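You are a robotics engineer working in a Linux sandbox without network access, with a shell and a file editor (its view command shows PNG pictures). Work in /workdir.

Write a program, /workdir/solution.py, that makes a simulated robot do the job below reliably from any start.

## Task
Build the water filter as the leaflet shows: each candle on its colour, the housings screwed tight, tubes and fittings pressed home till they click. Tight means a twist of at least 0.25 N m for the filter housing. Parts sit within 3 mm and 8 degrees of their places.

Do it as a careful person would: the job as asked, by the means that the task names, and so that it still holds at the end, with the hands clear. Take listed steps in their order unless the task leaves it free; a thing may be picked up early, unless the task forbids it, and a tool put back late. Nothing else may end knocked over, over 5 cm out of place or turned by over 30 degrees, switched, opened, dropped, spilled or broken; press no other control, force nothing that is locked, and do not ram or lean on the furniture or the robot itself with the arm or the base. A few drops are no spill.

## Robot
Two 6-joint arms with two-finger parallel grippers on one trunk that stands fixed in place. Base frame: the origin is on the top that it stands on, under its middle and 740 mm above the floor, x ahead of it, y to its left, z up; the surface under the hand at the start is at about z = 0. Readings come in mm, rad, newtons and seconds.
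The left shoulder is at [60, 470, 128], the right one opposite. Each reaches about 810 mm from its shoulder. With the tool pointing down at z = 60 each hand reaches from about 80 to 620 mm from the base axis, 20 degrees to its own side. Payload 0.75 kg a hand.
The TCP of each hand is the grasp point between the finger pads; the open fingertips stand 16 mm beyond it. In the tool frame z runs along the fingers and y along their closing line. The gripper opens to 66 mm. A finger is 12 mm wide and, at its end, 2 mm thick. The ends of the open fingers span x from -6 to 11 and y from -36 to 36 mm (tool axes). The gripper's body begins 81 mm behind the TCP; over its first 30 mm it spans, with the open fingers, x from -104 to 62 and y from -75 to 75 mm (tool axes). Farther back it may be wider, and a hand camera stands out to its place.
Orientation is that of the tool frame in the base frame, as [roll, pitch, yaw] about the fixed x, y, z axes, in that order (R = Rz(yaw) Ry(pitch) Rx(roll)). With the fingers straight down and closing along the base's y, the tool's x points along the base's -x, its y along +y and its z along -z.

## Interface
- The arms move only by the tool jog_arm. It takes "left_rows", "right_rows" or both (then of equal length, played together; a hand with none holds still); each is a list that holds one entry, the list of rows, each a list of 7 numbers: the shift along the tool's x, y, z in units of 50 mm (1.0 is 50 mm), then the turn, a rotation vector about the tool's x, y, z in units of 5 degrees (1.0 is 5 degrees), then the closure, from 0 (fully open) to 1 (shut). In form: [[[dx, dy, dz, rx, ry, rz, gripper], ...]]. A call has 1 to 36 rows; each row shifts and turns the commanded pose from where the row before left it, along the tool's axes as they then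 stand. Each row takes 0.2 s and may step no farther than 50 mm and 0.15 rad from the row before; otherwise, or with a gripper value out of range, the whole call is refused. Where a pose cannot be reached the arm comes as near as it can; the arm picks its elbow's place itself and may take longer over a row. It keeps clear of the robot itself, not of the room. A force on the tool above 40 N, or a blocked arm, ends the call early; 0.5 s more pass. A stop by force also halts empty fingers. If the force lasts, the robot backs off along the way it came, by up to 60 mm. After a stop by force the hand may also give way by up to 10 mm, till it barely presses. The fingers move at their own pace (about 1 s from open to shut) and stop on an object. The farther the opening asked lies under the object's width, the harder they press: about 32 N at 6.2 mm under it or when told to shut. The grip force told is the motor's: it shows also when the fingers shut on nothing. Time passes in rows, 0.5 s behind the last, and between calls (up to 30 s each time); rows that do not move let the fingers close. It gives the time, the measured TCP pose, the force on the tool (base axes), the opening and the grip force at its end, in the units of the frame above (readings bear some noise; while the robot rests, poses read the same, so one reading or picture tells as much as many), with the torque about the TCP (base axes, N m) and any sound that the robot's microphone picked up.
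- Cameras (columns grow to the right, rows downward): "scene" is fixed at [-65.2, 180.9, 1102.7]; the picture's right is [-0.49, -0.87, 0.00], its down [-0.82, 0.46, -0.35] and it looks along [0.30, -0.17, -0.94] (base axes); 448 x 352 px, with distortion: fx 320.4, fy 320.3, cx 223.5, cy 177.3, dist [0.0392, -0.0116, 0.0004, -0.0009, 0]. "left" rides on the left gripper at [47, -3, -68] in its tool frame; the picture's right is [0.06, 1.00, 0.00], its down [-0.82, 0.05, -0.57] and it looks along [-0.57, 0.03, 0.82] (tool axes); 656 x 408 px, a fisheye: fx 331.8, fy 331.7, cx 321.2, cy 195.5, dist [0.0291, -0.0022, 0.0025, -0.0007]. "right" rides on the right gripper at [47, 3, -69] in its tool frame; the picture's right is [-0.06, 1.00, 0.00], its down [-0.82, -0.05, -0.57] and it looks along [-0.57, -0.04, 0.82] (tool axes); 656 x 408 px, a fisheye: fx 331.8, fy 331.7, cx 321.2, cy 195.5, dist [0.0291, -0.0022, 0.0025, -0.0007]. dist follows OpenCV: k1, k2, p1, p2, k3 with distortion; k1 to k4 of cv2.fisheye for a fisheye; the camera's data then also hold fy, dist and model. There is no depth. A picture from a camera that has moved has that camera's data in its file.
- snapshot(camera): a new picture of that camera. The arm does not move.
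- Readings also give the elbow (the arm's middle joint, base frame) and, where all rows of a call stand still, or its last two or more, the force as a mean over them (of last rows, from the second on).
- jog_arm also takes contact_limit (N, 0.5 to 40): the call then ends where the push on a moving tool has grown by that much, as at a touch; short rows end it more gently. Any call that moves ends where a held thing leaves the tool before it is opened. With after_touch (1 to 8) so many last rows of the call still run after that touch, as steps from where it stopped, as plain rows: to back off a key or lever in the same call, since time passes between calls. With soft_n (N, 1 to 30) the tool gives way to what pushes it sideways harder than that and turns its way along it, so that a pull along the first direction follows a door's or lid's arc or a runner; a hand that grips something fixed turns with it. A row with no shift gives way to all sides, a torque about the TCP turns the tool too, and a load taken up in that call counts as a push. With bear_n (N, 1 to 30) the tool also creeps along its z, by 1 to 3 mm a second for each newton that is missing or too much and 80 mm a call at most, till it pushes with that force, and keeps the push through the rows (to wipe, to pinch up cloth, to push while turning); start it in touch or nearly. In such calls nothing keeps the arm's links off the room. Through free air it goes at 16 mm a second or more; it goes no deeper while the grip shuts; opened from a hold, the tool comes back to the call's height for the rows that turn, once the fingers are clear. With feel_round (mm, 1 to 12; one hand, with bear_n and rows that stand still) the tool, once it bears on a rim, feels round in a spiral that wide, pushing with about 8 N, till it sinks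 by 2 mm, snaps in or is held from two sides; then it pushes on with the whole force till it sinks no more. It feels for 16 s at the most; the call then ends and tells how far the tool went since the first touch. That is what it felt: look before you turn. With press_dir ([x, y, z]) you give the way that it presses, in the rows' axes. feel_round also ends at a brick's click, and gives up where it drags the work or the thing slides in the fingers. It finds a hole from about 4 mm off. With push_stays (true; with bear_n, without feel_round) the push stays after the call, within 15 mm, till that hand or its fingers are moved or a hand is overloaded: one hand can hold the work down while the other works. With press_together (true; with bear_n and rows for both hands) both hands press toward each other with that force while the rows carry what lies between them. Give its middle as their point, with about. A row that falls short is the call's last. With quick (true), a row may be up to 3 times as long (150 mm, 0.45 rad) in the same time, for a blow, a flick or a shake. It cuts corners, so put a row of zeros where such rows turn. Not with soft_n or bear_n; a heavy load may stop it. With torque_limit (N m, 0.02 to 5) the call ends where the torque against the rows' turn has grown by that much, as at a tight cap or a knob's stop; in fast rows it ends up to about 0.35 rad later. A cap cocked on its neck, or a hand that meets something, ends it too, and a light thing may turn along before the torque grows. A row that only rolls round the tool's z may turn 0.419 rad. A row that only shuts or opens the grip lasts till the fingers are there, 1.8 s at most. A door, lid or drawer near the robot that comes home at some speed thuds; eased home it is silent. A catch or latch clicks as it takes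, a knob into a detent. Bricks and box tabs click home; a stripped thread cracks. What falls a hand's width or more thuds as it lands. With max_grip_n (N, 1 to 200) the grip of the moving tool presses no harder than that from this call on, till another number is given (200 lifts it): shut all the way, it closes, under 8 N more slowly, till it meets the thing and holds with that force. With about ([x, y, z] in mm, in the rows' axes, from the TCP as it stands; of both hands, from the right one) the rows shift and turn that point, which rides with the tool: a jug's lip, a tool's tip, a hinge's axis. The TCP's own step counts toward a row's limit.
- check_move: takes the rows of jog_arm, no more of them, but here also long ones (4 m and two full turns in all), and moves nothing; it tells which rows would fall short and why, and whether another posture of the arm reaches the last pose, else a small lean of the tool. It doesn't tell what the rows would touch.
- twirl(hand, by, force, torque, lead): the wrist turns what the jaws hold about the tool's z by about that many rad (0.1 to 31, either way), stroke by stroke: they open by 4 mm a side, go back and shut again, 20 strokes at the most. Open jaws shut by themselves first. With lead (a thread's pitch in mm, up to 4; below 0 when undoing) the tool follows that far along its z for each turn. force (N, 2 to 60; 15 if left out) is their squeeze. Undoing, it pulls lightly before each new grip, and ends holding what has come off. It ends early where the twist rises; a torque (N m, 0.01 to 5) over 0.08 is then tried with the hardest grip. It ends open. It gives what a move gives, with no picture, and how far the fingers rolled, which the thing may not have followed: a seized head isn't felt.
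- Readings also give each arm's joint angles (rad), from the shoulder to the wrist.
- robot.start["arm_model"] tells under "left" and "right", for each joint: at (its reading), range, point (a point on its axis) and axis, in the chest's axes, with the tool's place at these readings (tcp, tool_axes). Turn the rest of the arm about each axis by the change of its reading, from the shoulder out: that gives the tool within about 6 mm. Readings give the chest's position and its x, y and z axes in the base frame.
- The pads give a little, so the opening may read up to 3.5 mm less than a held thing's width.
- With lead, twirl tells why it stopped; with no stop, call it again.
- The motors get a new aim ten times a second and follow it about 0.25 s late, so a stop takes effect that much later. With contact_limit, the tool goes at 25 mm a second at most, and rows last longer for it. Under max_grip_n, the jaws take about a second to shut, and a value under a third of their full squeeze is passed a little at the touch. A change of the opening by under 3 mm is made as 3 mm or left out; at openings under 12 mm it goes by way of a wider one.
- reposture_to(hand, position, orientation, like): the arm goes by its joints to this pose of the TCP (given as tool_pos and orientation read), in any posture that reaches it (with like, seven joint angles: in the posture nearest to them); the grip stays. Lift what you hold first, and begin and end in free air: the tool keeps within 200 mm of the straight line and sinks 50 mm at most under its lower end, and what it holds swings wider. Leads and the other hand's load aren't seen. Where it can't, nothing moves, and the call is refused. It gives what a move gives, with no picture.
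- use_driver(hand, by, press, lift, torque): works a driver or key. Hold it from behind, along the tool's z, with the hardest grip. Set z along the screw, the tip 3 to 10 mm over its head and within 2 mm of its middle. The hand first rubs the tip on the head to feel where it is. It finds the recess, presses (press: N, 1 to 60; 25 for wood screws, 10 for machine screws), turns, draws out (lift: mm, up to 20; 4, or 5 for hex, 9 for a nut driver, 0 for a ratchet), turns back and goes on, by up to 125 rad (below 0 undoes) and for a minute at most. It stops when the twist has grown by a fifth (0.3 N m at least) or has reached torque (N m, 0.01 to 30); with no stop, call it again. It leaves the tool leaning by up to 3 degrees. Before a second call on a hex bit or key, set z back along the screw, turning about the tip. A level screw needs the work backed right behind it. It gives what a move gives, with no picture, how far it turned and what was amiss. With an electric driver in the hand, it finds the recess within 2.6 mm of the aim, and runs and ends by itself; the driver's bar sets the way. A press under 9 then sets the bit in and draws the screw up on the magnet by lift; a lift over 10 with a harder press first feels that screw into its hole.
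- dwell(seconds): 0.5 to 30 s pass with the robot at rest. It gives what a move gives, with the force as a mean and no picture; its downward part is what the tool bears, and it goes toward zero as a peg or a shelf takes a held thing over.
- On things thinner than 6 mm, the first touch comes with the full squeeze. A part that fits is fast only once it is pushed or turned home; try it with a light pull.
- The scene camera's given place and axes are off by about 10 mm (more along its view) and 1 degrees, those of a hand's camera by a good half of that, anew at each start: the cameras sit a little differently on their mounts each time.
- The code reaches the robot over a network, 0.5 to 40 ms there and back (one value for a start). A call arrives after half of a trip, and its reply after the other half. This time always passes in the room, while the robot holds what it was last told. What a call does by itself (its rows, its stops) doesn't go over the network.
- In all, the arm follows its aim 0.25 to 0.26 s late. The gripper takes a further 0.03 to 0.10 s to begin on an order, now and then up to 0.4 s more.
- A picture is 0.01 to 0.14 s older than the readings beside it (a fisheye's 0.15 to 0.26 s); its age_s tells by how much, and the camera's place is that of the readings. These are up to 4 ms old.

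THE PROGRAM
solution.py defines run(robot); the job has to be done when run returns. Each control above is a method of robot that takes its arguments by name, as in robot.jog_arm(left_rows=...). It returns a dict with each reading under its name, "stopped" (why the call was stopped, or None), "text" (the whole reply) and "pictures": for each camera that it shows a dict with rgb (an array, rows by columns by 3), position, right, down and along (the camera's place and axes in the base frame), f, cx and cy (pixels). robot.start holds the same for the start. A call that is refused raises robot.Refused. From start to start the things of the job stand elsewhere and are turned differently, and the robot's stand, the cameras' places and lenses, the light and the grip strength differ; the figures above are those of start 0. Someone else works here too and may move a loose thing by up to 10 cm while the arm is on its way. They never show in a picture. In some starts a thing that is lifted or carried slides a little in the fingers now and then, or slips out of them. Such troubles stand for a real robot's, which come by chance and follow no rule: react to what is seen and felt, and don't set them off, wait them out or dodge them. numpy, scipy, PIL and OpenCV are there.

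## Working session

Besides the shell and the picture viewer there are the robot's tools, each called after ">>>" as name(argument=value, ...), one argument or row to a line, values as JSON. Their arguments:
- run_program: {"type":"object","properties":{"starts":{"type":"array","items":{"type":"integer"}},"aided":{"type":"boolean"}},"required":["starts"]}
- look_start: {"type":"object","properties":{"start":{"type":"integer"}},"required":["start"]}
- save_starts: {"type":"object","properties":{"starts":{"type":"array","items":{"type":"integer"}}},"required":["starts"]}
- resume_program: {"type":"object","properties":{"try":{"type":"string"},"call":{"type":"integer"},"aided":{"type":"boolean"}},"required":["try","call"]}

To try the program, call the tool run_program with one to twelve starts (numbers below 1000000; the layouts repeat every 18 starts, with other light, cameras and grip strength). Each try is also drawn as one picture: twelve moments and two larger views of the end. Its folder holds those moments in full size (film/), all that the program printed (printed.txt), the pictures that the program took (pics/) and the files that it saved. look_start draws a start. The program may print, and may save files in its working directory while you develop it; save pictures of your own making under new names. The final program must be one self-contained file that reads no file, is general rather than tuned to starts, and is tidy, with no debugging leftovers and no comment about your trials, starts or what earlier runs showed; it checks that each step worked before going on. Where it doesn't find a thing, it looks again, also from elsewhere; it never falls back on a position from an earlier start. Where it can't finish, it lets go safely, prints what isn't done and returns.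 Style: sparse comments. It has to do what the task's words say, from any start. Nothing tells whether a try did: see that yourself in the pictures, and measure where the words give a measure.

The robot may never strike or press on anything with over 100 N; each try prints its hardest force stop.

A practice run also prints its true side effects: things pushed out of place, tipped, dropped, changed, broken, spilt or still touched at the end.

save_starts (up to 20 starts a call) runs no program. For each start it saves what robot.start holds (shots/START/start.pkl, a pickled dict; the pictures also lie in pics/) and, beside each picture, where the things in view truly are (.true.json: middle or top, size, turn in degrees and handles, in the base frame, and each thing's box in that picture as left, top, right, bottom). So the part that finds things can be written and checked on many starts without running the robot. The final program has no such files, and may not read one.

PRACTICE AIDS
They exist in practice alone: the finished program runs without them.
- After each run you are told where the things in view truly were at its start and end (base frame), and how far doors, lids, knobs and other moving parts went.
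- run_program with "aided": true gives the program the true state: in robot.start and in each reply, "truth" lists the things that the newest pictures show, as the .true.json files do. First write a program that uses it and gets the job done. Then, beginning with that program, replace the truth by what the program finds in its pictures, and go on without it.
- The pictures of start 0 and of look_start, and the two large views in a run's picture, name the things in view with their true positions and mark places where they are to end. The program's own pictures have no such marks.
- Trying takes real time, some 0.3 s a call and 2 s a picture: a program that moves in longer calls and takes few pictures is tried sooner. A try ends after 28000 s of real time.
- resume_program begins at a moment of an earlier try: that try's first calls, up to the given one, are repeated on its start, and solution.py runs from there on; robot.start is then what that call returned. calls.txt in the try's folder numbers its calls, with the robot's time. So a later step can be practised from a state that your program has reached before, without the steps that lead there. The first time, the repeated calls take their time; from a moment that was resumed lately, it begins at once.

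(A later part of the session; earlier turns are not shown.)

```bash
cd /workdir && cat src/f_job.py
```

```text
# ---------------------------------------------------------------- taking parts

# How a part is held. low: height of the lowest fingertip on it; bite: from the fingertips to the middle of the contact;
# draw: the lift that frees it from its stand; leans: the best one first; spots: where the part's axis may lie in the tool.
Hold = namedtuple('Hold', 'low bite width opening draw yaws leans banks spots squeeze ease', defaults=((0,), ((3.75, 0),), 200, 14))
ROUND = range(-180, 180, 15)
ROLLED = [side + roll for side in (0, 180) for roll in (0, 18, -18, 36, -36)]
HOLDS = {
    'ring': Hold(-.4, 3, 3.6, 17, 10, (0, 15, -15, 30, -30, 180, 165, -165, 150, -150), (0, 8, -8), spots=((3.75, 26.1), (3.75, -26.1)), squeeze=14, ease=3),
    'candle': Hold(50, 12, 36.5, 56, 10, ROUND, (0, 10, 20, 30, 40)),
    'bung': Hold(10.5, 4, 22.5, 38, 18, ROUND, (0, 15, -15, 25, -25, 35, -35)),
    'housing': Hold(66, 12, 53, 66, 10, ROUND, (0, 8, 16, 24), spots=((1, 0),)),
    'tube': Hold(39, 8, 9, 28, 26, (90, -90), (0, 10, 20, 30, 40), (0, 10, -10, 20, -20)),
    'gauge': Hold(27.5, 7, 39, 56, 26, ROUND, (0, 10, 20, 30, 40)),
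    'elbow': Hold(25, 8, 15, 32, 26, (90, -90), (0, 10, 20, 30, 40)),
    'knob': Hold(4, 7, 26, 42, 10, range(-180, 180, 36), (-25, -35, -15, 0, 15, 25, 35), ease=20),
    'spout': Hold(42, 8, 8, 30, 26, (-15, -5, -25), (42, 49), ease=7),
}
LYING = {
    'candle': [dict(low=low, opening=opening, yaws=ROLLED) for low in (50, 28, 8) for opening in (56, 44)],
    'housing': [dict(low=low, yaws=ROLLED) for low in (66, 45, 24)],
    'bung': [dict(opening=opening, yaws=ROLLED) for opening in (38, 30)],
    'knob': [dict(opening=opening, yaws=ROLLED) for opening in (42, 34)],
    'gauge': [dict(opening=opening, yaws=ROLLED) for opening in (56, 47)],
    'tube': [dict(low=24, bite=3, width=58.5, opening=66), dict(low=24, bite=3, spots=((3.75, 25), (3.75, -25)), ease=9)],
    'elbow': [*(dict(low=26, bite=5, width=30, opening=opening, spots=((3.75, -7 * side),), yaws=(90 - 90 * side,))
                for side in (1, -1) for opening in (48, 38)), dict(low=8, bite=3, width=9, opening=22)],
}

# How a part goes in. level: its foot when seated; entry: how far above that it meets its socket; top: where fingertips can
# press it; turns: those at which it fits; sure: how far it has to sink to be in; aside: from where its socket shows well;
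# free: how far above its seat it is let go.
Socket = namedtuple('Socket', 'level entry top clicks turns sure aside free', defaults=(None, False, ROUND, 4.5, (0, 0), 0))
SOCKETS = {
    'ring': Socket(30.8, 14, free=17),
    'candle': Socket(DISC, 12, (0, 11, 75)),
    'bung': Socket(109.8, 9, (0, 0, 18), sure=2),
    'housing': Socket(34, 94, aside=(-45, 0)),
    'tube': Socket(29, 19, (0, 0, 53.5), True, (0, 180)),
    'gauge': Socket(29, 19, (0, 0, 43), True, (0,)),
    'elbow': Socket(29, 19, (0, 0, 41), True, (0,), aside=(20, 6)),
    'knob': Socket(35.5, 11, (0, 0, 19), True),
    'spout': Socket(29, 19, None, True, (0,), aside=(7, -24)),
}
PITCH, TURNS, TIGHT = 3., 3., .6

# The leaflet: each part with its place on the head.
STEPS = [(name, shift(x, y, SOCKETS[name.split()[-1]].level) @ turn('z', 180 * (name == 'spout'))) for name, x, y in [
    *((colour + ' candle' if sort == 'candle' else sort, 0, y) for sort in ('ring', 'candle', 'bung', 'housing') for colour, y in BOSSES.items()),
    ('tube', NEAR_ROW, -45), ('tube', NEAR_ROW, 45), ('gauge', NEAR_ROW, 120), ('elbow', 0, 147.9), ('spout', 0, -147.9), ('knob', NEAR_ROW, -120)]]


Way = namedtuple('Way', 'effort hold G place')


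def faces_right(part, off):
    return any(abs(yaw_of(turn('z', yaw) @ off)) < 8 for yaw in SOCKETS[part.sort].turns) or part.sort == 'gauge'


def seats(part, place):
    """The turns in which a part may enter its socket. A fallen elbow can be stood there askew, to be turned afterwards."""
    more = {'gauge': ROUND, 'elbow': (45, -45, 135, -135)}.get(part.sort, ()) if part.fallen else ()
    turns = [turn('z', yaw) for yaw in (*SOCKETS[part.sort].turns, *more)]
    return [(0 if faces_right(part, T) else 20 + abs(yaw_of(T)) / 4, place @ T) for T in turns]


def heading_to(arm, point):
    return np.degrees(np.arctan2(*(point - arm.points[1])[1::-1]))


def grasp_pose(hold, yaw, lean, bank, spot):
    slant = np.radians(min(abs(lean), 90))
    height = hold.low + hold.bite * np.cos(slant) + 5 * np.sin(slant)
    return hand_at([0, 0, height], yaw, lean, bank) @ shift(-spot[0], -spot[1], hold.bite - 15)


def holds_for(part):
    hold = HOLDS[part.sort]
    if part.sort == 'ring' and part.fallen:
        return [hold._replace(yaws=ROUND, leans=(0, 12, -12), banks=(0, 15, -15, 35, -35), opening=13, ease=6)]
    if not part.fallen or tilt_of(part.T) < 20:
        return [hold]
    leans = (0, *(sign * lean for sign in (1, -1) for lean in (10, 20, 30, 35, 40, 45, 50, 60, 75, 90, 105, 120, 130, 140)))
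    level = hold._replace(yaws=(0, 180), leans=leans, banks=(0,))
    holds = [level._replace(**change) for change in LYING[part.sort]]
    if tilt_of(part.T) > 160:
        return [holds[0]._replace(yaws=range(-180, 180, 18), leans=(*leans, 160, -160, 180), low=FALLEN[part.name].middle - 5)]
    return holds + [hold] if tilt_of(part.T) < 45 else holds


def grasps(part, hold):
    """The tool's poses on a part, each with a penalty for its slant and for how much the ground shortens its bite."""
    for bank, lean, spot, yaw in product(hold.banks, hold.leans, hold.spots, hold.yaws):
        G, short = grasp_pose(hold, yaw, lean, bank, spot), 0.
        A = part.T @ G
        if A[2, 2] > -.55:
            continue
        if part.fallen:
            tips = apply(A, list(product((-1.2, 8.7), (-hold.width / 2, hold.width / 2), [15])))
            short = max(part.lowest(part.T) + .3 - tips[:, 2].min(), 0) / -A[2, 2]
        if short < hold.bite + 1:
            slant = min(((lean - hold.leans[0]) / hold.ease) ** 2, 15) + (bank / 10) ** 2 + (2 * short / hold.bite) ** 2
            yield G @ shift(z=-short), slant + (30 * A[2, 1] ** 2 + 20 / (hold.opening - hold.width) if part.fallen else 0)


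class Job:
    def __init__(self, robot):
        self.robot = robot
        self.right, self.left = Arm(robot, 'right'), Arm(robot, 'left')
        self.room = Room([self.right, self.left])
        self.loads = {self.right: None, self.left: None}
        self.busy = None

    def park(self, arm):
        part = self.loads[arm]
        if part:
            travel(self.room, arm, shift(z=SOCKETS[part.sort].entry + 18) @ self.room.head @ part.place @ inv(part.hold), part)
        else:
            travel(self.room, arm, hand_at([280, np.sign(arm.points[0, 1]) * 400, 260]))

    def use(self, arm):
        if self.busy not in (None, arm):
            self.park(self.busy)
        self.busy = arm

    def prepare(self):
        room, right, left = self.room, self.right, self.left
        left.move(hand_at([280, 400, 280]))
        room.head = calibrate(right)
        right.closure, pictures = 0., []
        for spot, yaw, lean in (((330, -60, 225), 20, 12), ((350, -280, 230), 0, 15), ((400, -420, 230), 0, 10),
                                ((270, -400, 230), -85, 12), ((175, -343, 220), -90, 23)):
            right.move(hand_at(spot, yaw, lean), wait=1)
            pictures.append(right.look())
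        right.move(hand_at([280, -400, 260]))
        room.wall = find_border(pictures[3:], -90, 450, 1000)[0]
        leaflet, length = find_border(pictures[:3], 0, room.head[0, 3] + 70, LEAFLET + 15)
        room.leaflet = None if leaflet is None else (leaflet, max(LEAFLET - length / 2, length / 2))
        calibrate(left, room.head)
        left.closure = 0.
        for spot, yaw, lean in (((340, 200, 225), -60, 5), ((170, 180, 225), -60, 5)):
            left.move(hand_at(spot, yaw, lean), wait=1)
            pictures.append(left.look())
        left.move(hand_at([280, 400, 260]))
        for picture in pictures:
            room.update(picture)
        room.map_ground(pictures)

    def plan(self, arm, part, places, to_table=False):
        """The best way to hold a part so that it can go to one of some places, each given with a penalty."""
        room, socket, posts, starts, ways, costs, bound = self.room, SOCKETS[part.sort], self.room.posts(part), [], [], {}, 400
        for hold in holds_for(part):
            wide, narrow = hand_points(hold.opening), hand_points(min(hold.width + 10, OPEN))
            for G, effort in grasps(part, hold):
                A = part.T @ G
                if to_table or G[2, 2] < -.6:
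                    effort += 15 * sum(np.abs(to_vec(inv(A) @ T) / spread(8, 12)).max() < 1 for T in part.tried)
                    stops = [A, A @ shift(z=-50), part.slide @ A, shift(z=hold.draw + 15) @ part.slide @ A]
                    starts.append((effort + cost(room, arm, stops, wide, posts, bound - effort, part.fallen), hold, G, narrow))
        for effort, hold, G, hand in sorted(starts, key=lambda start: start[0]):
            for penalty, place in places:
                B = shift(z=socket.free) @ room.head @ place @ G
                key = (hold.width, *B[:3].round(2).flat)
                if effort + penalty < bound and B[2, 2] < -.6:
                    if key not in costs:
                        stops = [B, B @ shift(z=-40), shift(z=35 if to_table else socket.entry + 18) @ B]
                        costs[key] = cost(room, arm, stops, hand, posts, bound - effort, to_table)
                    ways.append(Way(effort + penalty + costs[key], hold, G, place))
                    bound = min(bound, ways[-1].effort + 10)
        ways = {id(way.G): way for way in sorted(ways, key=lambda way: -way.effort)}.values()
        for way in sorted(ways, key=lambda way: way.effort)[:15]:
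            if way.effort < bound and arm.may_go(part.T @ way.G) and arm.may_go(part.slide @ part.T @ way.G):
                return way
        return Way(np.inf, None, None, None)

    def look_at(self, arm, spot, *how, **more):
        """A picture of a spot, or none if the arm cannot get to see it."""
        arm.closure, T = 0., vantage(self.room, arm, spot, *how, **more)
        way = None if T is None else route(self.room, arm, T)
        if way is None:
            return []
        follow(arm, way)
        return [arm.look()]

    def search(self, arm, part):
        """Pictures of where a part or its like was last seen, then of the places round there, then of the whole table."""
        known = [other.T[:2, 3] for other in [part] + self.room.parts if other.sort == part.sort and other.T is not None and not other.fitted]
        last = known[0] if known else self.room.head[:2, 3]
        spots = sorted(product((430, 290, 150), range(-540, 200, 140)), key=lambda spot: np.linalg.norm(spot - last))
        for spot in [last + step for step in ((0, 0), (-80, 0), (80, 0), (0, 80), (0, -80))] + spots:
            yield from self.look_at(arm, spot, sought=part if part.lost else None)

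    def find(self, arm, part):
        for k, picture in enumerate(self.search(arm, part)):
            if part in self.room.update(picture) or part.T is not None and part.moved and self.room.confirm(picture, part):
                return
            log(' not seen', self.robot.n)
            if part.moved and k == 2:
                break
            if k == 4:
                part.T = None
        part.lost = True
        raise Trouble('no %s stands ready' % part.name)

    def find_fallen(self, arm, part, place):
        """Seeks a part in any pose, and makes sure of it from several sides."""
        room, fallen, doubted = self.room, FALLEN[part.name], []
        for picture in self.search(arm, part):
            guesses = [found.T for found in room.sight_fallen(picture, part)]
            spots = [spot for spot in (T @ shift(z=fallen.middle) for T in guesses) if sum(apart(spot, other) < 25 for other in doubted) < 2]
            log(' sought', self.robot.n, len(guesses), [T[:3, 3] for T in spots[:1]])
            if not spots:
                continue
            pictures = self.look_at(arm, spots[0][:3, 3], 200, sought=part)
            for _ in range(2):
                pictures += self.look_at(arm, spots[0][:3, 3], 180, 25, pictures, part)
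            best = room.pin_down([picture] + pictures, part)
            log(' lies', self.robot.n, best.T[:3, 3], tilt_of(best.T), part.lowest(best.T), best.hits, best.tried, nt(self, part, best.T))
            if best.hits > max(.45 * best.tried, 70) and -6 < part.lowest(best.T) < 140:
                room.map_ground([picture] + pictures, fallen.colour)
                part.lies(best.T)
                off = inv(room.head @ place) @ part.T
                part.fitted = np.hypot(*off[:2, 3]) < 3.5 and off[2, 3] < 13 and tilt_of(off) < 25 and faces_right(part, off)
                part.place = place @ turn('z', yaw_of(off))
                return
            doubted.append(spots[0])
        raise Trouble('no %s is found' % part.name)

    def see_spout(self, arm, spout):
        """Only from straight above does the hook show which way it points."""
        return any(self.room.confirm(picture, spout) for picture in self.look_at(arm, apply(spout.T, [0, 20, 0]), 330, -15))

    def track(self, arm, part, mm, degrees, needed=True):
        """Sees again where a part is that the hand is about to take."""
        sigma = spread((mm, mm, .5), (.3, .3, degrees if part.sort in ('tube', 'elbow', 'knob') else .01))
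        middle = pose(p=part.T[:3, 3])
        if part.fallen:
            sigma, middle = spread((mm, mm, .3), (.3, .3, degrees / 3)), part.middle(part.T)
        model = placed(part.model or part.kind.model, inv(middle) @ part.T)
        found = refine(arm.look().behind(self.room.screens(part)), model, middle, sigma, (2 * mm + 6, 10, 6, 3, 2), around(mm), .5)
        log(' track', self.robot.n, dg(inv(middle) @ found.T), found.hits, found.tried)
        if found.hits >= max((.25 if part.fallen else .33) * found.tried, 12):
            part.T = found.T @ inv(middle) @ part.T
        elif needed:
            raise Trouble('the %s is not where it was' % part.name)

    def grasp(self, arm, part, way):
        _, hold, G, place = way
        if G is None:
            raise Trouble('the %s cannot be reached' % part.name)
        log(' plan', arm.side, round(way.effort), 'lean', round(tilt_of(G @ DOWN)), 'from', (part.T @ G)[:3, 2], 'to', (place @ G)[:3, 2], hold.width)
        arm.closure = 1 - hold.opening / OPEN
        part.tried.append(part.T @ G)
        travel(self.room, arm, part.T @ G @ shift(z=-50))
        self.track(arm, part, 7, 8)
        arm.reach(part.T @ G @ shift(z=-28), part.T @ G @ shift(z=-8), stride=12)
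        self.track(arm, part, 2, 2, len(part.tried) < 2)
        arm.settle(part.T @ G, within=1.3, height=.7, tries=5)
        pads = shift(3.75, 0, 15 - hold.bite)
        off = to_vec(inv(arm.tool @ pads) @ part.T @ G @ pads)
        log(' at', dg(from_vec(off)), arm.force)
        if np.linalg.norm(off[:3]) > 5:
< truncated lines 265-503 >
...f stopped:
                for _ in range(12):
                    arm.jog([[0., 0., 0., 0., 0., .15, 1.]] + arm.still(3))
                    log('   tight', dg(inv(start) @ arm.tool), arm.torque, nt(self, 'housing', seat))
                    if arm.torque[2] > TIGHT:
                        arm.grip(OPEN)
                        return
            arm.grip(OPEN)
        self.reseat(arm, seat, heading)
        raise Trouble('the housing does not come tight')

    def reseat(self, arm, seat, heading):
        """A housing that spins freely has missed its thread: lifts it a little and sets it down again."""
        T = hand_at(apply(seat, [0, 0, 80]), heading)
        arm.reach(T)
        arm.settle(T, (0, 0, 0), 1, 2, 4)
        arm.grip(0)
        arm.move(shift(z=15) @ T, stride=3)
        arm.settle(shift(z=15) @ T, (0, 0, 80), .7, 6, 4)
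        arm.move(shift(z=6) @ T, stride=2, wait=1)
        log(' reseated', dg(inv(T) @ arm.tool), arm.force, nt(self, 'housing', seat))
        arm.grip(OPEN)

    def let_go(self, arm):
        part = self.loads[arm]
        part.T, part.hold, self.loads[arm] = arm.tool @ part.hold, None, None
        arm.grip(min(max(arm.width, part.width) + 12, OPEN))

    def inspect(self, arm, part, leeway=0.):
        """Draws back and tells whether a part is home: by its click, or else by how it looks."""
        room, socket = self.room, SOCKETS[part.sort]
        arm.back_off(80 if part.sort == 'spout' else 40)
        part.T = room.head @ part.place
        if socket.clicks and 'snap' in arm.heard:
            log(' AFTER snap', self.robot.n, nt(self, part, part.T))
            return True
        arm.grip(OPEN)
        picture = arm.look()
        head = self.see_head(picture, part)
        screens = room.screens(part) + (list(posts_at(head, HEAD_POSTS)) if part.sort == 'ring' else [])
        found = refine(picture.behind(screens), part.kind.model, head @ part.place, spread(3, 4), nudges=[shift(z=6), shift(z=12), *around(4)], enough=.5)
        off = inv(head @ part.place) @ found.T
        log(' AFTER', part.sort, self.robot.n, dg(off), found.hits, found.tried, nt(self, part, found.T), arm.heard)
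        if part.sort == 'housing':
            room.move_head(head)
        part.T = room.head @ part.place @ off
        there = found.hits > .35 * found.tried and np.hypot(*off[:2, 3]) < 4
        part.fitted = there or part.sort == 'housing'
        part.lost = not part.fitted and part.name in FALLEN
        height, tilt = {'ring': (1.7, 4), 'bung': (1., 6)}.get(part.sort, (2., 6))
        return there and off[2, 3] < height + leeway and tilt_of(off) < tilt and not socket.clicks

    def poise(self, arm, part, poses):
        """Brings the shut fingers over the best of some poses; returns that pose as seen from there."""
        posts, hand = self.room.posts(part), hand_points(0)
        T = min(poses, key=lambda T: (tilt_of(T @ DOWN) / 5) ** 2 + cost(self.room, arm, [T, shift(z=25) @ T], hand, posts))
        arm.closure = .5
        travel(self.room, arm, shift(z=25) @ T)
        T = inv(self.room.head) @ T
        T = self.see_head(arm.look(), part) @ T
        arm.grip(0, max_grip_n=200)
        return T

    def tamp(self, arm, part):
        """Presses a part that stands too high home with the fingertips."""
        socket, seat = SOCKETS[part.sort], self.room.head @ part.place
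        top = apply(seat, socket.top)
        T = self.poise(arm, part, [hand_at(top, yaw_of(seat) + yaw, lean) @ shift(-3.75, 0, -15)
                                   for yaw in HOLDS[part.sort].yaws for lean in (0, 10, 20)])
        arm.settle(pose(p=apply(part.T, socket.top) - top + 4 * UP) @ T, within=.7)
        arm.move(T, stride=3)
        foot = apply(inv(T), seat[:3, 3])
        for force in (10, 17, 24, 30, 34, 36) if socket.clicks else (10, 17, 24, 30):
            if 'snap' not in arm.heard and arm.tool[2, 3] > T[2, 3] - 4:
                arm.bear(force * unit(seat[:3, 3] - top), foot)
                log(' tamp', force, dg(inv(T) @ arm.tool), arm.force, arm.heard, nt(self, part, seat))
        arm.bear(-2 * UP, foot)

    def nudge(self, arm, part):
        """Strokes the high side of a ring that hangs askew outward and down over its boss."""
        out, middle = -unit(part.T[:3, 2] * [1, 1, 0]), (self.room.head @ part.place)[:3, 3] * [1, 1, 0]
        heading = np.degrees(np.arctan2(out[1], out[0]))
        T = self.poise(arm, part, [hand_at(middle + 22.5 * out + 55 * UP, heading + back + yaw) @ shift(edge, 0, -15)
                                   for back, edge in ((0, -8.7), (180, 1.2)) for yaw in (0, 25, -25)])
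        arm.settle(T, within=.7, height=1.5)
        sunk = 8.5
        for outward in (1, 2.7, 3.5):
            arm.move(pose(p=outward * out - max(min(sunk + 1.5, 11.5), sunk) * UP) @ T, stride=3)
            sunk = T[2, 3] - arm.tool[2, 3]
            log(' nudge', dg(inv(T) @ arm.tool), arm.force, nt(self, part, T))
        if sunk > 9.3:
            arm.bear(0 * UP, [3.75, 0, 15])
            arm.settle(pose(p=2.8 * out - 7.5 * UP) @ T, within=.7, height=1.5, tries=4)
            arm.move(pose(p=3.8 * out - 17 * UP) @ T, stride=3)
            log(' nudge', dg(inv(T) @ arm.tool), arm.force, nt(self, part, T))

    def fetch(self, arm, part, place):
        """Gets a part into the hand, fit to go to its place; tells whether that needs no further step."""
        if part.lost:
            if part.hold is not None:
                self.lay_down(arm, part)
            self.find_fallen(arm, part, place)
            return False
        if part.sort == 'spout':
            self.present_spout(part, place)
        elif not part.fallen:
            self.find(arm, part)
        part.lost = part.fallen or len(part.tried) > 1 and part.name in FALLEN
        way = direct = self.plan(arm, part, seats(part, place))
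        if part.fallen and direct.effort > 60 + 50 * part.relays:
            relay = self.plan(arm, part, self.rests(arm, part), True)
            log(' relay?', direct.effort, relay.effort)
            way = relay if relay.effort < direct.effort + 10 else direct
        self.take(arm, part, way)
        part.lost = way is not direct
        return way is direct

    def attempt(self, arm, part, place):
        """One step toward fitting a part, from wherever it is now; tells whether it is home."""
        part.fitted &= part.sort != 'spout'
        if part.fitted and part.sort != 'housing':
            (self.nudge if part.sort == 'ring' else self.tamp)(arm, part)
            home = self.inspect(arm, part, .9 * (part.sort != 'ring'))
            part.fitted &= home or not SOCKETS[part.sort].clicks
            return home
        if (part.lost or part.hold is None and not part.fitted) and not self.fetch(arm, part, place):
            return False
        seat = self.room.head @ place
        if part.sort == 'ring':
            self.hook(arm, part)
        elif part.sort != 'housing':
            seat = self.enter(arm, part)
            if not faces_right(part, inv(place) @ part.place):
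                self.let_go(arm)
                part.lost = True
                self.recover(arm)
                return False
            self.press(arm, part, seat)
        elif not part.fitted:
            seat = self.cover(arm, part)
        else:
            arm.closure = 0.
            travel(self.room, arm, hand_at(apply(seat, [0, 0, 135]), heading_to(arm, seat[:3, 3])))
        if not part.fitted:
            self.let_go(arm)
            part.fitted, part.fallen, part.model = True, False, None
        if part.sort == 'housing':
            self.screw(arm, seat)
        return self.inspect(arm, part)

    def recover(self, arm):
        """Gets the hand out of the work after a mishap."""
        part = self.loads[arm]
        if part:
            arm.jog(arm.still(3))
            if not self.holds(arm):
                part.T, part.hold, self.loads[arm] = arm.tool @ part.hold, None, None
                part.lost |= part.name in FALLEN and np.linalg.norm((part.T - part.source)[:3, 3]) > 8
        if not self.loads[arm] and arm.tool[2, 3] < 150:
            arm.grip(min(arm.width + 10, OPEN))
            arm.back_off(30)
        if arm.tool[2, 3] < 215:
            arm.move(raised(arm, arm.tool, min(arm.tool[2, 3] + 110, 225)), stride=15)

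    def put_back(self, arm):
        part = self.loads[arm]
        if not part:
            return
        home = part.source @ inv(part.hold)
        travel(self.room, arm, shift(z=HOLDS[part.sort].draw + 15) @ home, part)
        arm.settle(shift(z=HOLDS[part.sort].draw) @ home, part.hold[:3, 3])
        arm.move(home, stride=4, contact_limit=25)
        self.let_go(arm)
        self.recover(arm)

    def persist(self, step, failure, tries=5):
        """Repeats a step till it tells that it has worked."""
        for _ in range(tries):
            try:
                if self.room.head_lost:
                    self.find_head_again(self.busy)
                if step():
                    return
            except Trouble as trouble:
                log(' TROUBLE', self.robot.n, trouble)
                self.recover(self.busy)
        raise Trouble(failure)

    def choose_arm(self, part, place):
        arms = [self.left, self.right] if part.sort in IN_TRAY else [self.right]
        arms = [arm for arm in arms if self.loads[arm] is (None if part.hold is None else part)]
        if len(arms) > 1 and part.T is not None:
            arms.sort(key=lambda arm: arm is not self.busy if part.fitted else np.linalg.norm(part.T[:3, 3] - arm.points[1]))
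            if not (part.fitted or part.lost):
                arms.sort(key=lambda arm: self.plan(arm, part, seats(part, place)).effort)
        self.use(arms[0])
        return arms[0]

    def install(self, name, place):
        parts = [part for part in self.room.parts if part.name == name and not part.done]
        if name != 'bung':
            parts.sort(key=lambda part: np.inf if part.T is None else np.linalg.norm(part.T[:3, 3] - self.right.points[1]))
        part, self.right.heard, self.left.heard = parts[0], '', ''
        log('=====', part.name, self.robot.n, self.robot.t)
        self.persist(lambda: self.attempt(self.choose_arm(part, place), part, place), 'the %s could not be fitted' % name, 14)
        part.done = True

    def clear_way(self, name, place):
        if name == 'bung' and place[1, 3] > 0:
            self.persist(self.free_bungs, 'the bungs cannot be reached')
        if name == 'elbow':
            self.persist(self.fetch_spout, 'the spout cannot be taken')

    def free_bungs(self):
        """Slides the strip of bungs out of the corner beside the plinth; it is slid back with the last of them."""
        arm, parts = self.right, self.room.parts
        bungs = [part for part in parts if part.name == 'bung']
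        places = seats(bungs[0], shift(z=SOCKETS['bung'].level))
        log('===== slide', self.robot.n)
        self.use(arm)
        for bung in bungs:
            if bung.T is None:
                self.find(arm, bung)
        bungs.sort(key=lambda bung: bung.T[0, 3])
        parts[:] = bungs + [part for part in parts if part not in bungs]
        self.find(arm, bungs[1])
        stands, way, efforts = [bung.T for bung in bungs], unit((bungs[2].T - bungs[0].T)[:3, 3] * [1, 1, 0]), {}
        for distance in range(0, 121, 20):
            for bung, T in zip(bungs, stands):
                bung.T = pose(p=distance * way) @ T
            efforts[distance] = self.plan(arm, bungs[0], places).effort + distance / 8 + 8 * (distance > 0)
            if efforts[distance] < 20 + distance / 8:
                break
        for bung, T in zip(bungs, stands):
            bung.T = T
        slide = pose(p=min(efforts, key=efforts.get) * way)
        log(' efforts', efforts)
        if slide[:3, 3].any():
            bungs[2].slide = slide
            self.grasp(arm, bungs[2], self.plan(arm, bungs[2], places))
            self.let_go(arm)
            bungs[2].slide = inv(slide)
            for bung in bungs[:2]:
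                bung.T = slide @ bung.T
        return True

    def fetch_spout(self):
        """The spout stands in the way of the elbow, so it is taken up before its turn."""
        spout, place = self.room.parts[-1], dict(STEPS)['spout']
        log('===== fetch spout', self.robot.n)
        if spout.hold is None:
            self.fetch(self.right, spout, place)
        self.use(self.left)
        return True

    def present_spout(self, spout, place):
        """The left hand turns the spout in its tray, so that the right hand can take it the way round that it needs."""
        left, right = self.left, self.right
        self.use(right if spout.moved and spout.T[1, 3] < 0 else left)
        if spout.moved:
            self.see_spout(self.busy, spout)
        else:
            self.find(left, next(part for part in self.room.parts if part.name == 'elbow'))
        stand, way, efforts = spout.T, unit((right.points[1] - spout.T[:3, 3]) * [1, 1, 0]), {}

        def turned(T, angle, distance):
            return upright(T[:3, 3] + distance * way, angle) @ pose(T[:3, :3])

        for angle, distance in product((0, 25, 45, 65), (0, 15, 30)) if stand[1, 3] > 0 else [(0, 0)]:
            spout.T = turned(stand, angle, distance)
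            efforts[angle, distance] = self.plan(right, spout, [(0, place)]).effort + angle / 15 + distance / 3 + 3 * (angle + distance > 0)
        spout.T, change = stand, np.array(min(efforts, key=efforts.get))
        log(' turn spout', *change)
        if change.any():
            self.use(left)
            self.grasp(left, spout, self.plan(left, spout, [(0, inv(self.room.head) @ turned(stand, *change))]))
            left.reach(*(shift(z=2) @ turned(spout.T, *share * change) @ inv(spout.hold) for share in np.linspace(0, 1, 15)))
            left.reach(shift(z=-2) @ left.tool)
            self.check_hold(left)
            self.let_go(left)
            left.back_off(80)
            self.see_spout(left, spout)
        self.use(right)

    def finish(self):
        """Puts back whatever is still held and takes both hands clear of the work."""
        for arm in sorted(self.loads, key=lambda arm: arm is not self.busy):
            for step in (self.recover, self.put_back, self.park):
                try:
                    step(arm)
                except (Trouble, self.robot.Refused) as trouble:
                    print('While clearing away:', trouble)


def run(robot):
    job, left_to_do = Job(robot), list(STEPS)
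    try:
        job.prepare()
        while left_to_do:
            job.clear_way(*left_to_do[0])
            job.install(*left_to_do[0])
            left_to_do.pop(0)
        print('The water filter is built.')
    except (Trouble, robot.Refused) as trouble:
        print('Stopped: %s. Not fitted: %s.' % (trouble, ', '.join(name for name, _ in left_to_do)))
    if job.room.head is not None:
        job.finish()
```

```bash
cd /workdir && grep -n "" runs/030_start63/printed.txt | tail -20 | cut -c1-300; ls runs/030_start63 | head -50
```

```text
calls.pkl
calls.txt
film
film.png
log.txt
p0004.pkl
p0007.pkl
p0010.pkl
p0013.pkl
p0016.pkl
p0019.pkl
p0022.pkl
p0025.pkl
p0028.pkl
p0031.pkl
p0034.pkl
p0037.pkl
p0041.pkl
p0044.pkl
p0047.pkl
p0050.pkl
p0053.pkl
p0056.pkl
p0059.pkl
p0064.pkl
p0069.pkl
p0072.pkl
p0080.pkl
p0095.pkl
p0098.pkl
p0116.pkl
p0120.pkl
p0125.pkl
p0128.pkl
p0136.pkl
p0148.pkl
p0151.pkl
p0170.pkl
p0173.pkl
p0188.pkl
p0191.pkl
p0206.pkl
p0209.pkl
p0219.pkl
p0222.pkl
p0238.pkl
p0242.pkl
p0245.pkl
p0248.pkl
p0259.pkl
```

```bash
cd /workdir && sed -n 262,505p src/f_job.py
```

```text
        off = to_vec(inv(arm.tool @ pads) @ part.T @ G @ pads)
        log(' at', dg(from_vec(off)), arm.force)
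        if np.linalg.norm(off[:3]) > 5:
            raise Trouble('the hand does not get to the %s' % part.name)
        part.hold, part.width, part.place = pads @ from_vec(off * [1, 0, 1, 0, 1, 0]) @ inv(G @ pads), hold.width, place
        self.loads[arm], part.fitted, part.moved, part.source, arm.heard = part, False, True, part.slide @ part.T, ''
        arm.grip(0, max_grip_n=hold.squeeze)
        log(' width', arm.width, arm.reply[arm.side + '_finger_force'])
        self.check_hold(arm)
        if part.slide[:3, 3].any():
            slide, part.slide = part.slide, np.eye(4)
            arm.reach(slide @ arm.tool, stride=7)

    def take(self, arm, part, way):
        self.grasp(arm, part, way)
        arm.reach(shift(z=way.hold.draw + 15) @ arm.tool, stride=8)
        self.check_hold(arm)

    def rests(self, arm, part):
        """Places on the bare table for a part, the better the more upright it is and the easier it is taken from there."""
        room, fitter = self.room, self.right if self.loads[self.right] in (None, part) else self.left
        fitter = arm if part.sort == 'gauge' else fitter
        hand, posts, places = hand_points(min(HOLDS[part.sort].opening + 10, OPEN)), room.posts(part), []

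        def efforts(arm, spot, lean):
            poses = [hand_at(spot + 20 * UP, yaw, lean) for yaw in range(0, 360, 36)]
            return np.minimum([cost(room, arm, [T, T @ shift(z=-50)], hand, posts, 200, True) for T in poses], 200)

        spot, _ = min(room.bare_spots(), key=lambda bare: np.sort(efforts(fitter, bare[0], 45))[:4].mean() + min(efforts(arm, bare[0], 25)) - 3 * bare[1])
        for tilt in FALLEN[part.name].rests:
            slant = 0 if tilt == 180 and part.sort == 'candle' else tilt
            for (k, effort), face in product(enumerate(efforts(fitter, spot, slant % 180 / 2)), (0, 180) if part.sort in FLAT else ROLLED):
                T = turn('z', 36 * k) @ turn('y', -tilt) @ turn('z', face)
                places.append((15 + slant / 3 + effort, inv(room.head) @ pose(p=spot - [*part.middle(T)[:2, 3], part.lowest(T)]) @ T))
        return sorted(places, key=lambda place: place[0])

    def lay_down(self, arm, part):
        """Puts the held part on the bare table, to take it afresh."""
        room, hand = self.room, hand_points(min(part.width + 12, OPEN))

        def effort(penalty, place):
            T = room.head @ place @ inv(part.hold)
            return penalty + cost(room, arm, [T, T @ shift(z=-40), shift(z=35) @ T], hand, room.posts(part), low=True)

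        for _, place in sorted(self.rests(arm, part), key=lambda rest: effort(*rest))[:8]:
            rest = room.head @ place
            way = route(room, arm, shift(z=35) @ rest @ inv(part.hold), part)
            if way:
                break
        log(' lay', self.robot.n, rest[:3, 3], tilt_of(rest))
        follow(arm, way)
        self.see_hold(arm, arm.look())
        arm.move(shift(z=12) @ rest @ inv(part.hold), rest @ inv(part.hold), stride=4, contact_limit=25)
        self.let_go(arm)
        part.fallen, part.relays, part.tried = True, part.relays + 1, part.tried[:1]
        self.recover(arm)

    def holds(self, arm):
        width = self.loads[arm].width
        return abs(arm.width - width) < min(4, .5 * width)

    def check_hold(self, arm):
        part = self.loads[arm]
        if not self.holds(arm):
            raise Trouble('the %s is not in the fingers' % part.name)
        part.T = arm.tool @ part.hold

    def see_hold(self, arm, picture):
        """Learns how the part lies in the fingers now; tells whether that could be made out."""
        self.check_hold(arm)
        part, pads = self.loads[arm], shift(4, 0, 7)
        model = placed(part.model or part.kind.whole or part.kind.model, inv(pads) @ part.hold)
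        sigma = {'ring': spread(1, 3), 'spout': spread((3, .4, 3), (1, 4, 1))}.get(part.sort, spread((1, .3, 1), (.3, 2, .5)))
        slips = [turn('y', sign * angle) for angle in (10, 22, 35, 48) for sign in (1, -1)]
        slips += [shift(x, 0, z) for x, z in ((0, 4), (4, 0), (-4, 0), (0, -4), (0, 9), (4, 5))]
        found = refine(picture, model, arm.tool @ pads, sigma, (16, 10, 6, 3, 2), slips, .75)
        if found.hits < .6 * found.tried:
            slips += [turn(axis, angle) for axis in 'xz' for angle in (12, -12, 25, -25, 40, -40)]
            rolled = refine(picture, model, arm.tool @ pads, spread((3, 1, 3), 6), (24, 16, 10, 6, 3, 2), slips, .75)
            log(' rolled', self.robot.n, dg(inv(arm.tool @ pads) @ rolled.T), rolled.hits, rolled.tried, 'not', found.hits)
            found = rolled if rolled.hits > 1.25 * found.hits else found
        log(' hand', self.robot.n, dg(inv(arm.tool @ pads) @ found.T), found.hits, found.tried)
        clear = found.hits > .35 * found.tried
        if clear:
            part.hold = inv(arm.tool) @ found.T @ inv(pads) @ part.hold
        part.T = arm.tool @ part.hold
        return clear

    def see_head(self, picture, part):
        """The head as it stands in this picture, which is truer close by than the arm's own reckoning."""
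        room = self.room
        picture = picture.behind(room.screens(part) + ([] if part.sort == 'ring' else list(part.posts() + [0, 0, 1, 0, 0])))
        found = refine(picture, room.assembly, room.head, spread((3, 3, 1), (.15, .15, .5)), (14, 8, 5, 3, 2), around(5) + around(12, 8), .5)
        log(' head', dg(inv(room.head) @ found.T), found.hits, found.tried)
        if found.tried < 30:
            return room.head
        room.head_lost = found.hits < max(.35 * found.tried, 15)
        if room.head_lost:
            raise Trouble('the head is not where it was')
        if apart(found.T @ part.place, room.head @ part.place) > 2.5 and found.hits > 50:
            room.move_head(found.T)
        return found.T

    def find_head_again(self, arm):
        room = self.room
        travel(room, arm, vantage(room, arm, apply(room.head, [-30, 100 * (arm is self.left), 0]), 370), self.loads[arm])
        picture = arm.look()
        nudges = [step @ turn('z', yaw) for k in range(7) for step in around(17 * k, max(6 * k, 1)) for yaw in (0, 8, -8)]
        found = refine(picture, room.assembly, room.head, spread((15, 15, 1), (.2, .2, 6)), (16, 8, 4, 2), nudges, .5)
        log(' head again', self.robot.n, dg(inv(room.head) @ found.T), found.hits, found.tried)
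        if found.hits > max(.3 * found.tried, 80):
            room.move_head(found.T)
        room.head_lost = False

    def hover(self, arm, place, height, aside=(0, 0)):
        """Holds the part over its place; returns that place as seen from there."""
        part = self.loads[arm]
        self.check_hold(arm)
        arm.reach(self.room.head @ shift(*aside, height) @ place @ inv(part.hold), stride=10)
        picture = arm.look()
        clear, T = self.see_hold(arm, picture), shift(z=SOCKETS[part.sort].free) @ self.room.head @ place @ inv(part.hold)
        spare = self.room.spare(T, hand_points(arm.width), self.room.posts(part))
        log(' spare', round(spare, 1))
        if part.name in FALLEN and not (clear and spare > -6 and arm.joints_for(T) is not None):
            part.lost = True
            raise Trouble('the %s sits badly in the fingers' % part.name)
        return self.see_head(picture, part) @ place

    def height(self, arm, seat):
        return (inv(seat) @ arm.tool @ self.loads[arm].hold)[2, 3]

    def is_in(self, arm, part, seat, height):
        """Whether the held part has clicked, or else looks to be in its socket below some height."""
        if 'snap' in arm.heard:
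            return True
        self.see_hold(arm, arm.look())
        off = inv(seat) @ part.T
        log(' seen', dg(off), nt(self, part, seat))
        return off[2, 3] < height and np.hypot(*off[:2, 3]) < 6.5 and tilt_of(off) < 12

    def sink(self, arm, part, seat):
        """Lowers the held part onto its socket, and feels for the opening if it lands on the rim."""
        socket = SOCKETS[part.sort]
        entry, inside = socket.entry, socket.entry - socket.sure
        for level in (entry - 3.5, max(entry - 8, 3)):
            arm.move(seat @ shift(z=level) @ inv(part.hold), stride=3)
            log(' in', dg(inv(seat) @ arm.tool @ part.hold), arm.force)
            if not inside < self.height(arm, seat) < level + 1.5:
                break
        for force in (9, 12) if part.sort == 'bung' else ():
            if self.height(arm, seat) > inside:
                arm.bear(-force * UP, part.hold[:3, 3])
                log(' borne', dg(inv(seat) @ arm.tool @ part.hold), arm.force)
        if self.height(arm, seat) > inside and part.sort != 'bung':
            arm.push(5, bear_n=5, feel_round=4, press_dir=[float(v) for v in -arm.tool[2, :3]])
            log(' felt', dg(inv(seat) @ arm.tool @ part.hold), arm.force)

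    def enter(self, arm, part):
        """Brings the held part into its socket."""
        socket = SOCKETS[part.sort]
        travel(self.room, arm, shift(z=socket.entry + 18) @ self.room.head @ part.place @ inv(part.hold), part)
        for nudge in [np.eye(4)] * 2 + around(1.5, 3):
            seat = self.hover(arm, part.place, socket.entry + 8, socket.aside)
            if any(socket.aside):
                arm.reach(seat @ shift(z=socket.entry + 8) @ inv(part.hold), stride=8)
            arm.settle(seat @ nudge @ shift(z=socket.entry + 2.5) @ inv(part.hold), part.hold[:3, 3], .7, 1.2)
            log(' over', self.robot.n, dg(inv(seat) @ arm.tool @ part.hold), nt(self, part, seat))
            arm.heard = ''
            self.sink(arm, part, seat @ nudge)
            if self.is_in(arm, part, seat, socket.entry - socket.sure + .5):
                return seat
            arm.move(shift(z=socket.entry + 8 - self.height(arm, seat)) @ arm.tool, stride=5)
        raise Trouble('the %s does not go in' % part.name)

    def press(self, arm, part, seat):
        """Presses the held part straight down, ever harder, till it clicks or is home."""
        clicks = SOCKETS[part.sort].clicks
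        while self.height(arm, seat) > 4:
            before = self.height(arm, seat)
            arm.move(seat @ shift(z=max(before - 7, 1.5)) @ inv(part.hold), stride=3.5)
            log(' down', dg(inv(seat) @ arm.tool @ part.hold), arm.force)
            if self.height(arm, seat) > before - 2.5:
                break
        for force in (12, 16, 20, 24, 28, 31, 34, 36):
            arm.bear(-force * UP, part.hold[:3, 3])
            height = self.height(arm, seat)
            log(' press', force, dg(inv(seat) @ arm.tool @ part.hold), arm.force, arm.heard, nt(self, part, seat))
            if height < (-9 if part.sort == 'spout' else -3.5) or ('snap' in arm.heard and force >= 20 if clicks else force >= 24 and height < .8):
                break
        arm.bear(-2 * UP, part.hold[:3, 3])
        if clicks and not self.is_in(arm, part, seat, 8):
            raise Trouble('the %s has missed its socket' % part.name)

    def hook(self, arm, part):
        """Hooks the ring's far side over its boss and draws it snug, so that it falls home when let go."""
        grip = unit(apply(inv(part.hold), [3.75, 0, 13]) * [1, 1, 0])
        dip = pose(p=26 * grip) @ pose(rot(np.radians(8) * np.cross(grip, UP))) @ pose(p=-26 * grip)
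        travel(self.room, arm, shift(z=44) @ self.room.head @ part.place @ dip @ inv(part.hold), part)
        seat = self.hover(arm, part.place @ dip, 32) @ inv(dip)
        level = DISC + 2.2 - part.place[2, 3] - apply(inv(part.hold), [(-1.2, 0, 15), (8.7, 0, 15)])[:, 2].min()
        for slack, height, within in ((3, 7, 1.), (3, 0, 1.5), (-1, 0, .6)):
            arm.settle(seat @ pose(p=(level + height) * UP - slack * grip) @ dip @ inv(part.hold), part.hold[:3, 3], within, 1., 5)
            log(' hook', self.robot.n, dg(inv(seat) @ arm.tool @ part.hold), grip, arm.force)
        self.check_hold(arm)

    def cover(self, arm, part):
        """Lowers a housing over its candle onto the thread."""
        travel(self.room, arm, shift(z=112) @ self.room.head @ part.place @ inv(part.hold), part)
        seat = self.hover(arm, part.place, 106, SOCKETS['housing'].aside)
        arm.reach(seat @ shift(z=104) @ inv(part.hold), stride=15)
        arm.settle(seat @ shift(z=97) @ inv(part.hold), part.hold[:3, 3], 1.5, 3)
        arm.reach(*(seat @ shift(z=height) @ inv(part.hold) for height in (75, 45)), stride=8)
        seat = self.hover(arm, part.place, 20)
        arm.settle(seat @ shift(z=13.7) @ inv(part.hold), part.hold[:3, 3], .6, 2)
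        log(' over', self.robot.n, dg(inv(seat) @ arm.tool @ part.hold), arm.force)
        arm.move(seat @ shift(z=5.7) @ inv(part.hold), stride=3, wait=1)
        log(' in', dg(inv(seat) @ arm.tool @ part.hold), arm.force)
        if (inv(seat) @ arm.tool @ part.hold)[2, 3] > 12.7:
            raise Trouble('the housing does not get down to its thread')
        return seat

    def screw(self, arm, seat):
        """Turns a housing down stroke by stroke: briskly at first, slowly near the end of its thread."""
        heading = heading_to(arm, seat[:3, 3])
        turned, stroke, brisk = 0., 2.4, 2 * np.pi * TURNS - .9
        arm.reach(hand_at(apply(seat, [0, 0, 90]), np.degrees(np.arctan2(-arm.tool[0, 1], arm.tool[1, 1]))))
        while turned < 2 * np.pi * (TURNS + 1):
            start = hand_at(apply(seat, [0, 0, 82.7 + PITCH * max(TURNS - turned / 2 / np.pi, 0)]), heading + np.degrees(stroke / 2))
            arm.reach(start)
            arm.settle(start, (0, 0, 0), 1, 3, 3)
            if abs(arm.grip(0, max_grip_n=200) - HOLDS['housing'].width) > 4:
                raise Trouble('the housing is not in the fingers')
            first, stopped = arm.q[5], None
            quick = np.clip(brisk - turned, 0, stroke)
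            for angle, step in ((quick, .3), (stroke - quick, .035)):
                n = int(np.ceil(angle / step))
                if n and not stopped:
                    row = [0., 0., float(PITCH * angle / n / 2 / np.pi / 50), 0., 0., float(np.degrees(angle / n) / 5), 1.]
                    stopped = arm.jog([row] * n, torque_limit=.2)['stopped']
            turned += arm.q[5] - first
            log(' turn', self.robot.n, round(np.degrees(turned)), dg(inv(start) @ arm.tool), arm.force, arm.torque, nt(self, 'housing', seat))
            if stopped:
                for _ in range(12):
                    arm.jog([[0., 0., 0., 0., 0., .15, 1.]] + arm.still(3))
```

```bash
cd /workdir && awk '/===== tube/{c++} c>=1' runs/030_start63/log.txt | head -70 | cut -c1-220; ls runs/030_start63 | grep -v '^p'
```

```text
===== tube 761 941.4
 plan right 12 lean 31 from [ 0.23  0.47 -0.85] to [ 0.15  0.5  -0.85] 9
 track 767 [-0.36  0.57  0.5   0.05 -0.13 -0.12] 104 113
 track 770 [-0.11 -0.53 -0.19  0.04 -0.12 -0.  ] 88 110
 at [ 1.04 -0.06 -0.12 -0.3   0.57 -0.12] [ -2.2 -13.6   0.3]
 width 8.0 33.2
 hand 777 [ 0.56 -0.08  0.83 -0.16  1.61 -0.23] 60 94
 spare 8.2
 head [-0.25 -0.96  0.36  0.13  0.08 -0.27] 97 135
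 over 782 [ 0.29  0.63 21.17  0.27  0.06 -0.17] TRUE [254.0, -210.0] z[50.0, 107.0] tilt 3 yaw -87.0
 in [ 0.33  0.62 17.96  0.28 -0.13  0.14] [-0.4 -0.5  7.5]
   #784 t=982 jog_arm stopped in row 5 (right hand): it sank and bears again, or is held from two sides ['the right tool went since the first touch: [-5.6, -8.5, -20.4]']
 felt [-6.05 -5.84 -2.32  1.92  0.2   1.23] [ 0.4  0.1 -0.8]
 rolled 786 [ -1.72  -0.74   0.26 -13.23   1.12   7.02] 121 129 not 34
 hand 786 [ -1.72  -0.74   0.26 -13.23   1.12   7.02] 121 129
 seen [-18.23  -5.73   0.17   0.53  15.1    2.38] TRUE [244.0, -219.0] z[30.0, 85.0] tilt 15 yaw -86.0
 TROUBLE 787 a pose is out of reach
 TROUBLE 790 a pose is out of reach
 TROUBLE 793 a pose is out of reach
 TROUBLE 796 a pose is out of reach
 TROUBLE 799 a pose is out of reach
 TROUBLE 802 a pose is out of reach
 TROUBLE 805 a pose is out of reach
 TROUBLE 808 a pose is out of reach
 TROUBLE 811 a pose is out of reach
 TROUBLE 814 a pose is out of reach
 TROUBLE 817 a pose is out of reach
 TROUBLE 820 a pose is out of reach
 TROUBLE 823 a pose is out of reach
 TROUBLE 826 a pose is out of reach
FAILED install ('tube',) the tube could not be fitted
STATE 844
===== tube 844 1070.1
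 plan left 12 lean 22 from [ 0.11 -0.36 -0.93] to [ 0.16 -0.34 -0.93] 9
 track 851 [0.56 1.79 0.64 0.03 0.13 0.21] 121 130
 track 854 [-0.17  0.66  0.01 -0.04 -0.16  0.1 ] 108 115
 at [ 0.2   0.71  0.09 -0.82 -0.32 -0.07] [-4.6  4.8 -0.5]
 width 8.0 32.6
 hand 861 [-0.34  0.05  1.1  -0.88 -0.74  0.39] 101 121
 spare 10.1
 head [ 0.12  0.72 -0.19  0.    0.01  0.07] 132 143
 over 869 [-1.05  0.58 19.94  0.21 -0.51  0.28] TRUE [250.0, -118.0] z[50.0, 105.0] tilt 1 yaw -86.0
 in [ 0.19 -0.6  16.71 -0.24 -0.09 -0.19] [ 2.3 -8.5  2.8]
 in [ 0.19 -0.18 15.41 -0.24  0.01 -0.11] [ 2.7 -6.8  3.3]
   #872 t=1107 jog_arm stopped in row 5 (left hand): it sank and bears again, or is held from two sides ['the left tool went since the first touch: [-0.3, 0.5, -0.8]', 'heard: snap']
 felt [ 0.22 -1.08 -0.29 -0.53 -0.19 -0.14] [-2.3  8.6 -1.8]
 press 12 [-0.07 -0.91 -0.39 -0.47 -0.19 -0.19] [ 0.6 -2.5  5.6] snap TRUE [251.0, -119.0] z[30.0, 85.0] tilt 0 yaw -87.0
 press 16 [-0.07 -1.02 -0.39 -0.59 -0.3  -0.21] [ 2.2 -5.1 14.1] snap TRUE [251.0, -119.0] z[30.0, 85.0] tilt 0 yaw -87.0
 press 20 [-0.07 -1.12 -0.49 -0.59 -0.3  -0.21] [ 0.5 -4.3 19.1] snap TRUE [251.0, -119.0] z[30.0, 85.0] tilt 0 yaw -87.0
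 AFTER snap 878 TRUE [251.0, -119.0] z[30.0, 85.0] tilt 0 yaw -87.0
STATE 879
===== gauge 879 1119.3
 plan left 3 lean 20 from [ 0.12 -0.32 -0.94] to [ 0.17 -0.3  -0.94] 39
 track 885 [ 0.65  1.16 -0.97  0.42  0.24 -0.  ] 106 114
 track 888 [-0.56  0.26  0.52  0.3   0.24  0.  ] 109 112
 at [-0.58 -0.32 -0.13 -0.13 -0.02  0.08] [-4.6  4.2  0.8]
 width 38.2 33.5
 hand 897 [ 1.4   0.15 -0.69  0.12  0.74 -0.13] 84 85
 spare 12.3
 head [-0.91  1.23 -0.48  0.18  0.04 -0.04] 282 326
 over 904 [-0.55  0.39 22.53 -0.41  0.23 -0.24] TRUE [246.0, -43.0] z[51.0, 95.0] tilt 2 yaw -87.0
 in [-0.4   1.33 18.54 -0.45 -0.05 -0.27] [ 1.2 -1.5  2.3]
   #906 t=1169 jog_arm  ['the left tool went since the first touch: [-0.4, 0.3, -0.2]']
 felt [ 0.27 -1.27  1.58 -1.96 -1.11  0.31] [0.8 2.6 8.8]
 hand 908 [-0.17 -0.01 -0.02 -0.04  2.35  0.05] 85 85
 seen [-0.38 -0.11  1.66  0.11  0.02  0.28] TRUE [247.0, -43.0] z[31.0, 74.0] tilt 1 yaw -87.0
 press 12 [-0.38 -0.01  1.56  0.11  0.02  0.17] [ 1.9 -5.6 11.6]  TRUE [247.0, -43.0] z[31.0, 74.0] tilt 1 yaw -87.0
 press 16 [-0.33 -0.03  1.26  0.21  0.08  0.28] [-1.3  4.9 13.3]  TRUE [247.0, -43.0] z[30.0, 74.0] tilt 1 yaw -87.0
 press 20 [-0.51  0.02  1.17  0.28  0.18  0.26] [ 4.  -5.8 19.3]  TRUE [247.0, -43.0] z[30.0, 73.0] tilt 1 yaw -87.0
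   #912 t=1174 jog_arm  ['heard: snap']
calls.pkl
calls.txt
film
film.png
log.txt
s0061.pkl
s0117.pkl
s0239.pkl
s0271.pkl
s0311.pkl
s0349.pkl
s0381.pkl
s0440.pkl
s0478.pkl
s0511.pkl
s0594.pkl
s0676.pkl
s0761.pkl
s0844.pkl
s0879.pkl
s0916.pkl
s0979.pkl
s1001.pkl
s1035.pkl
solution.py
```

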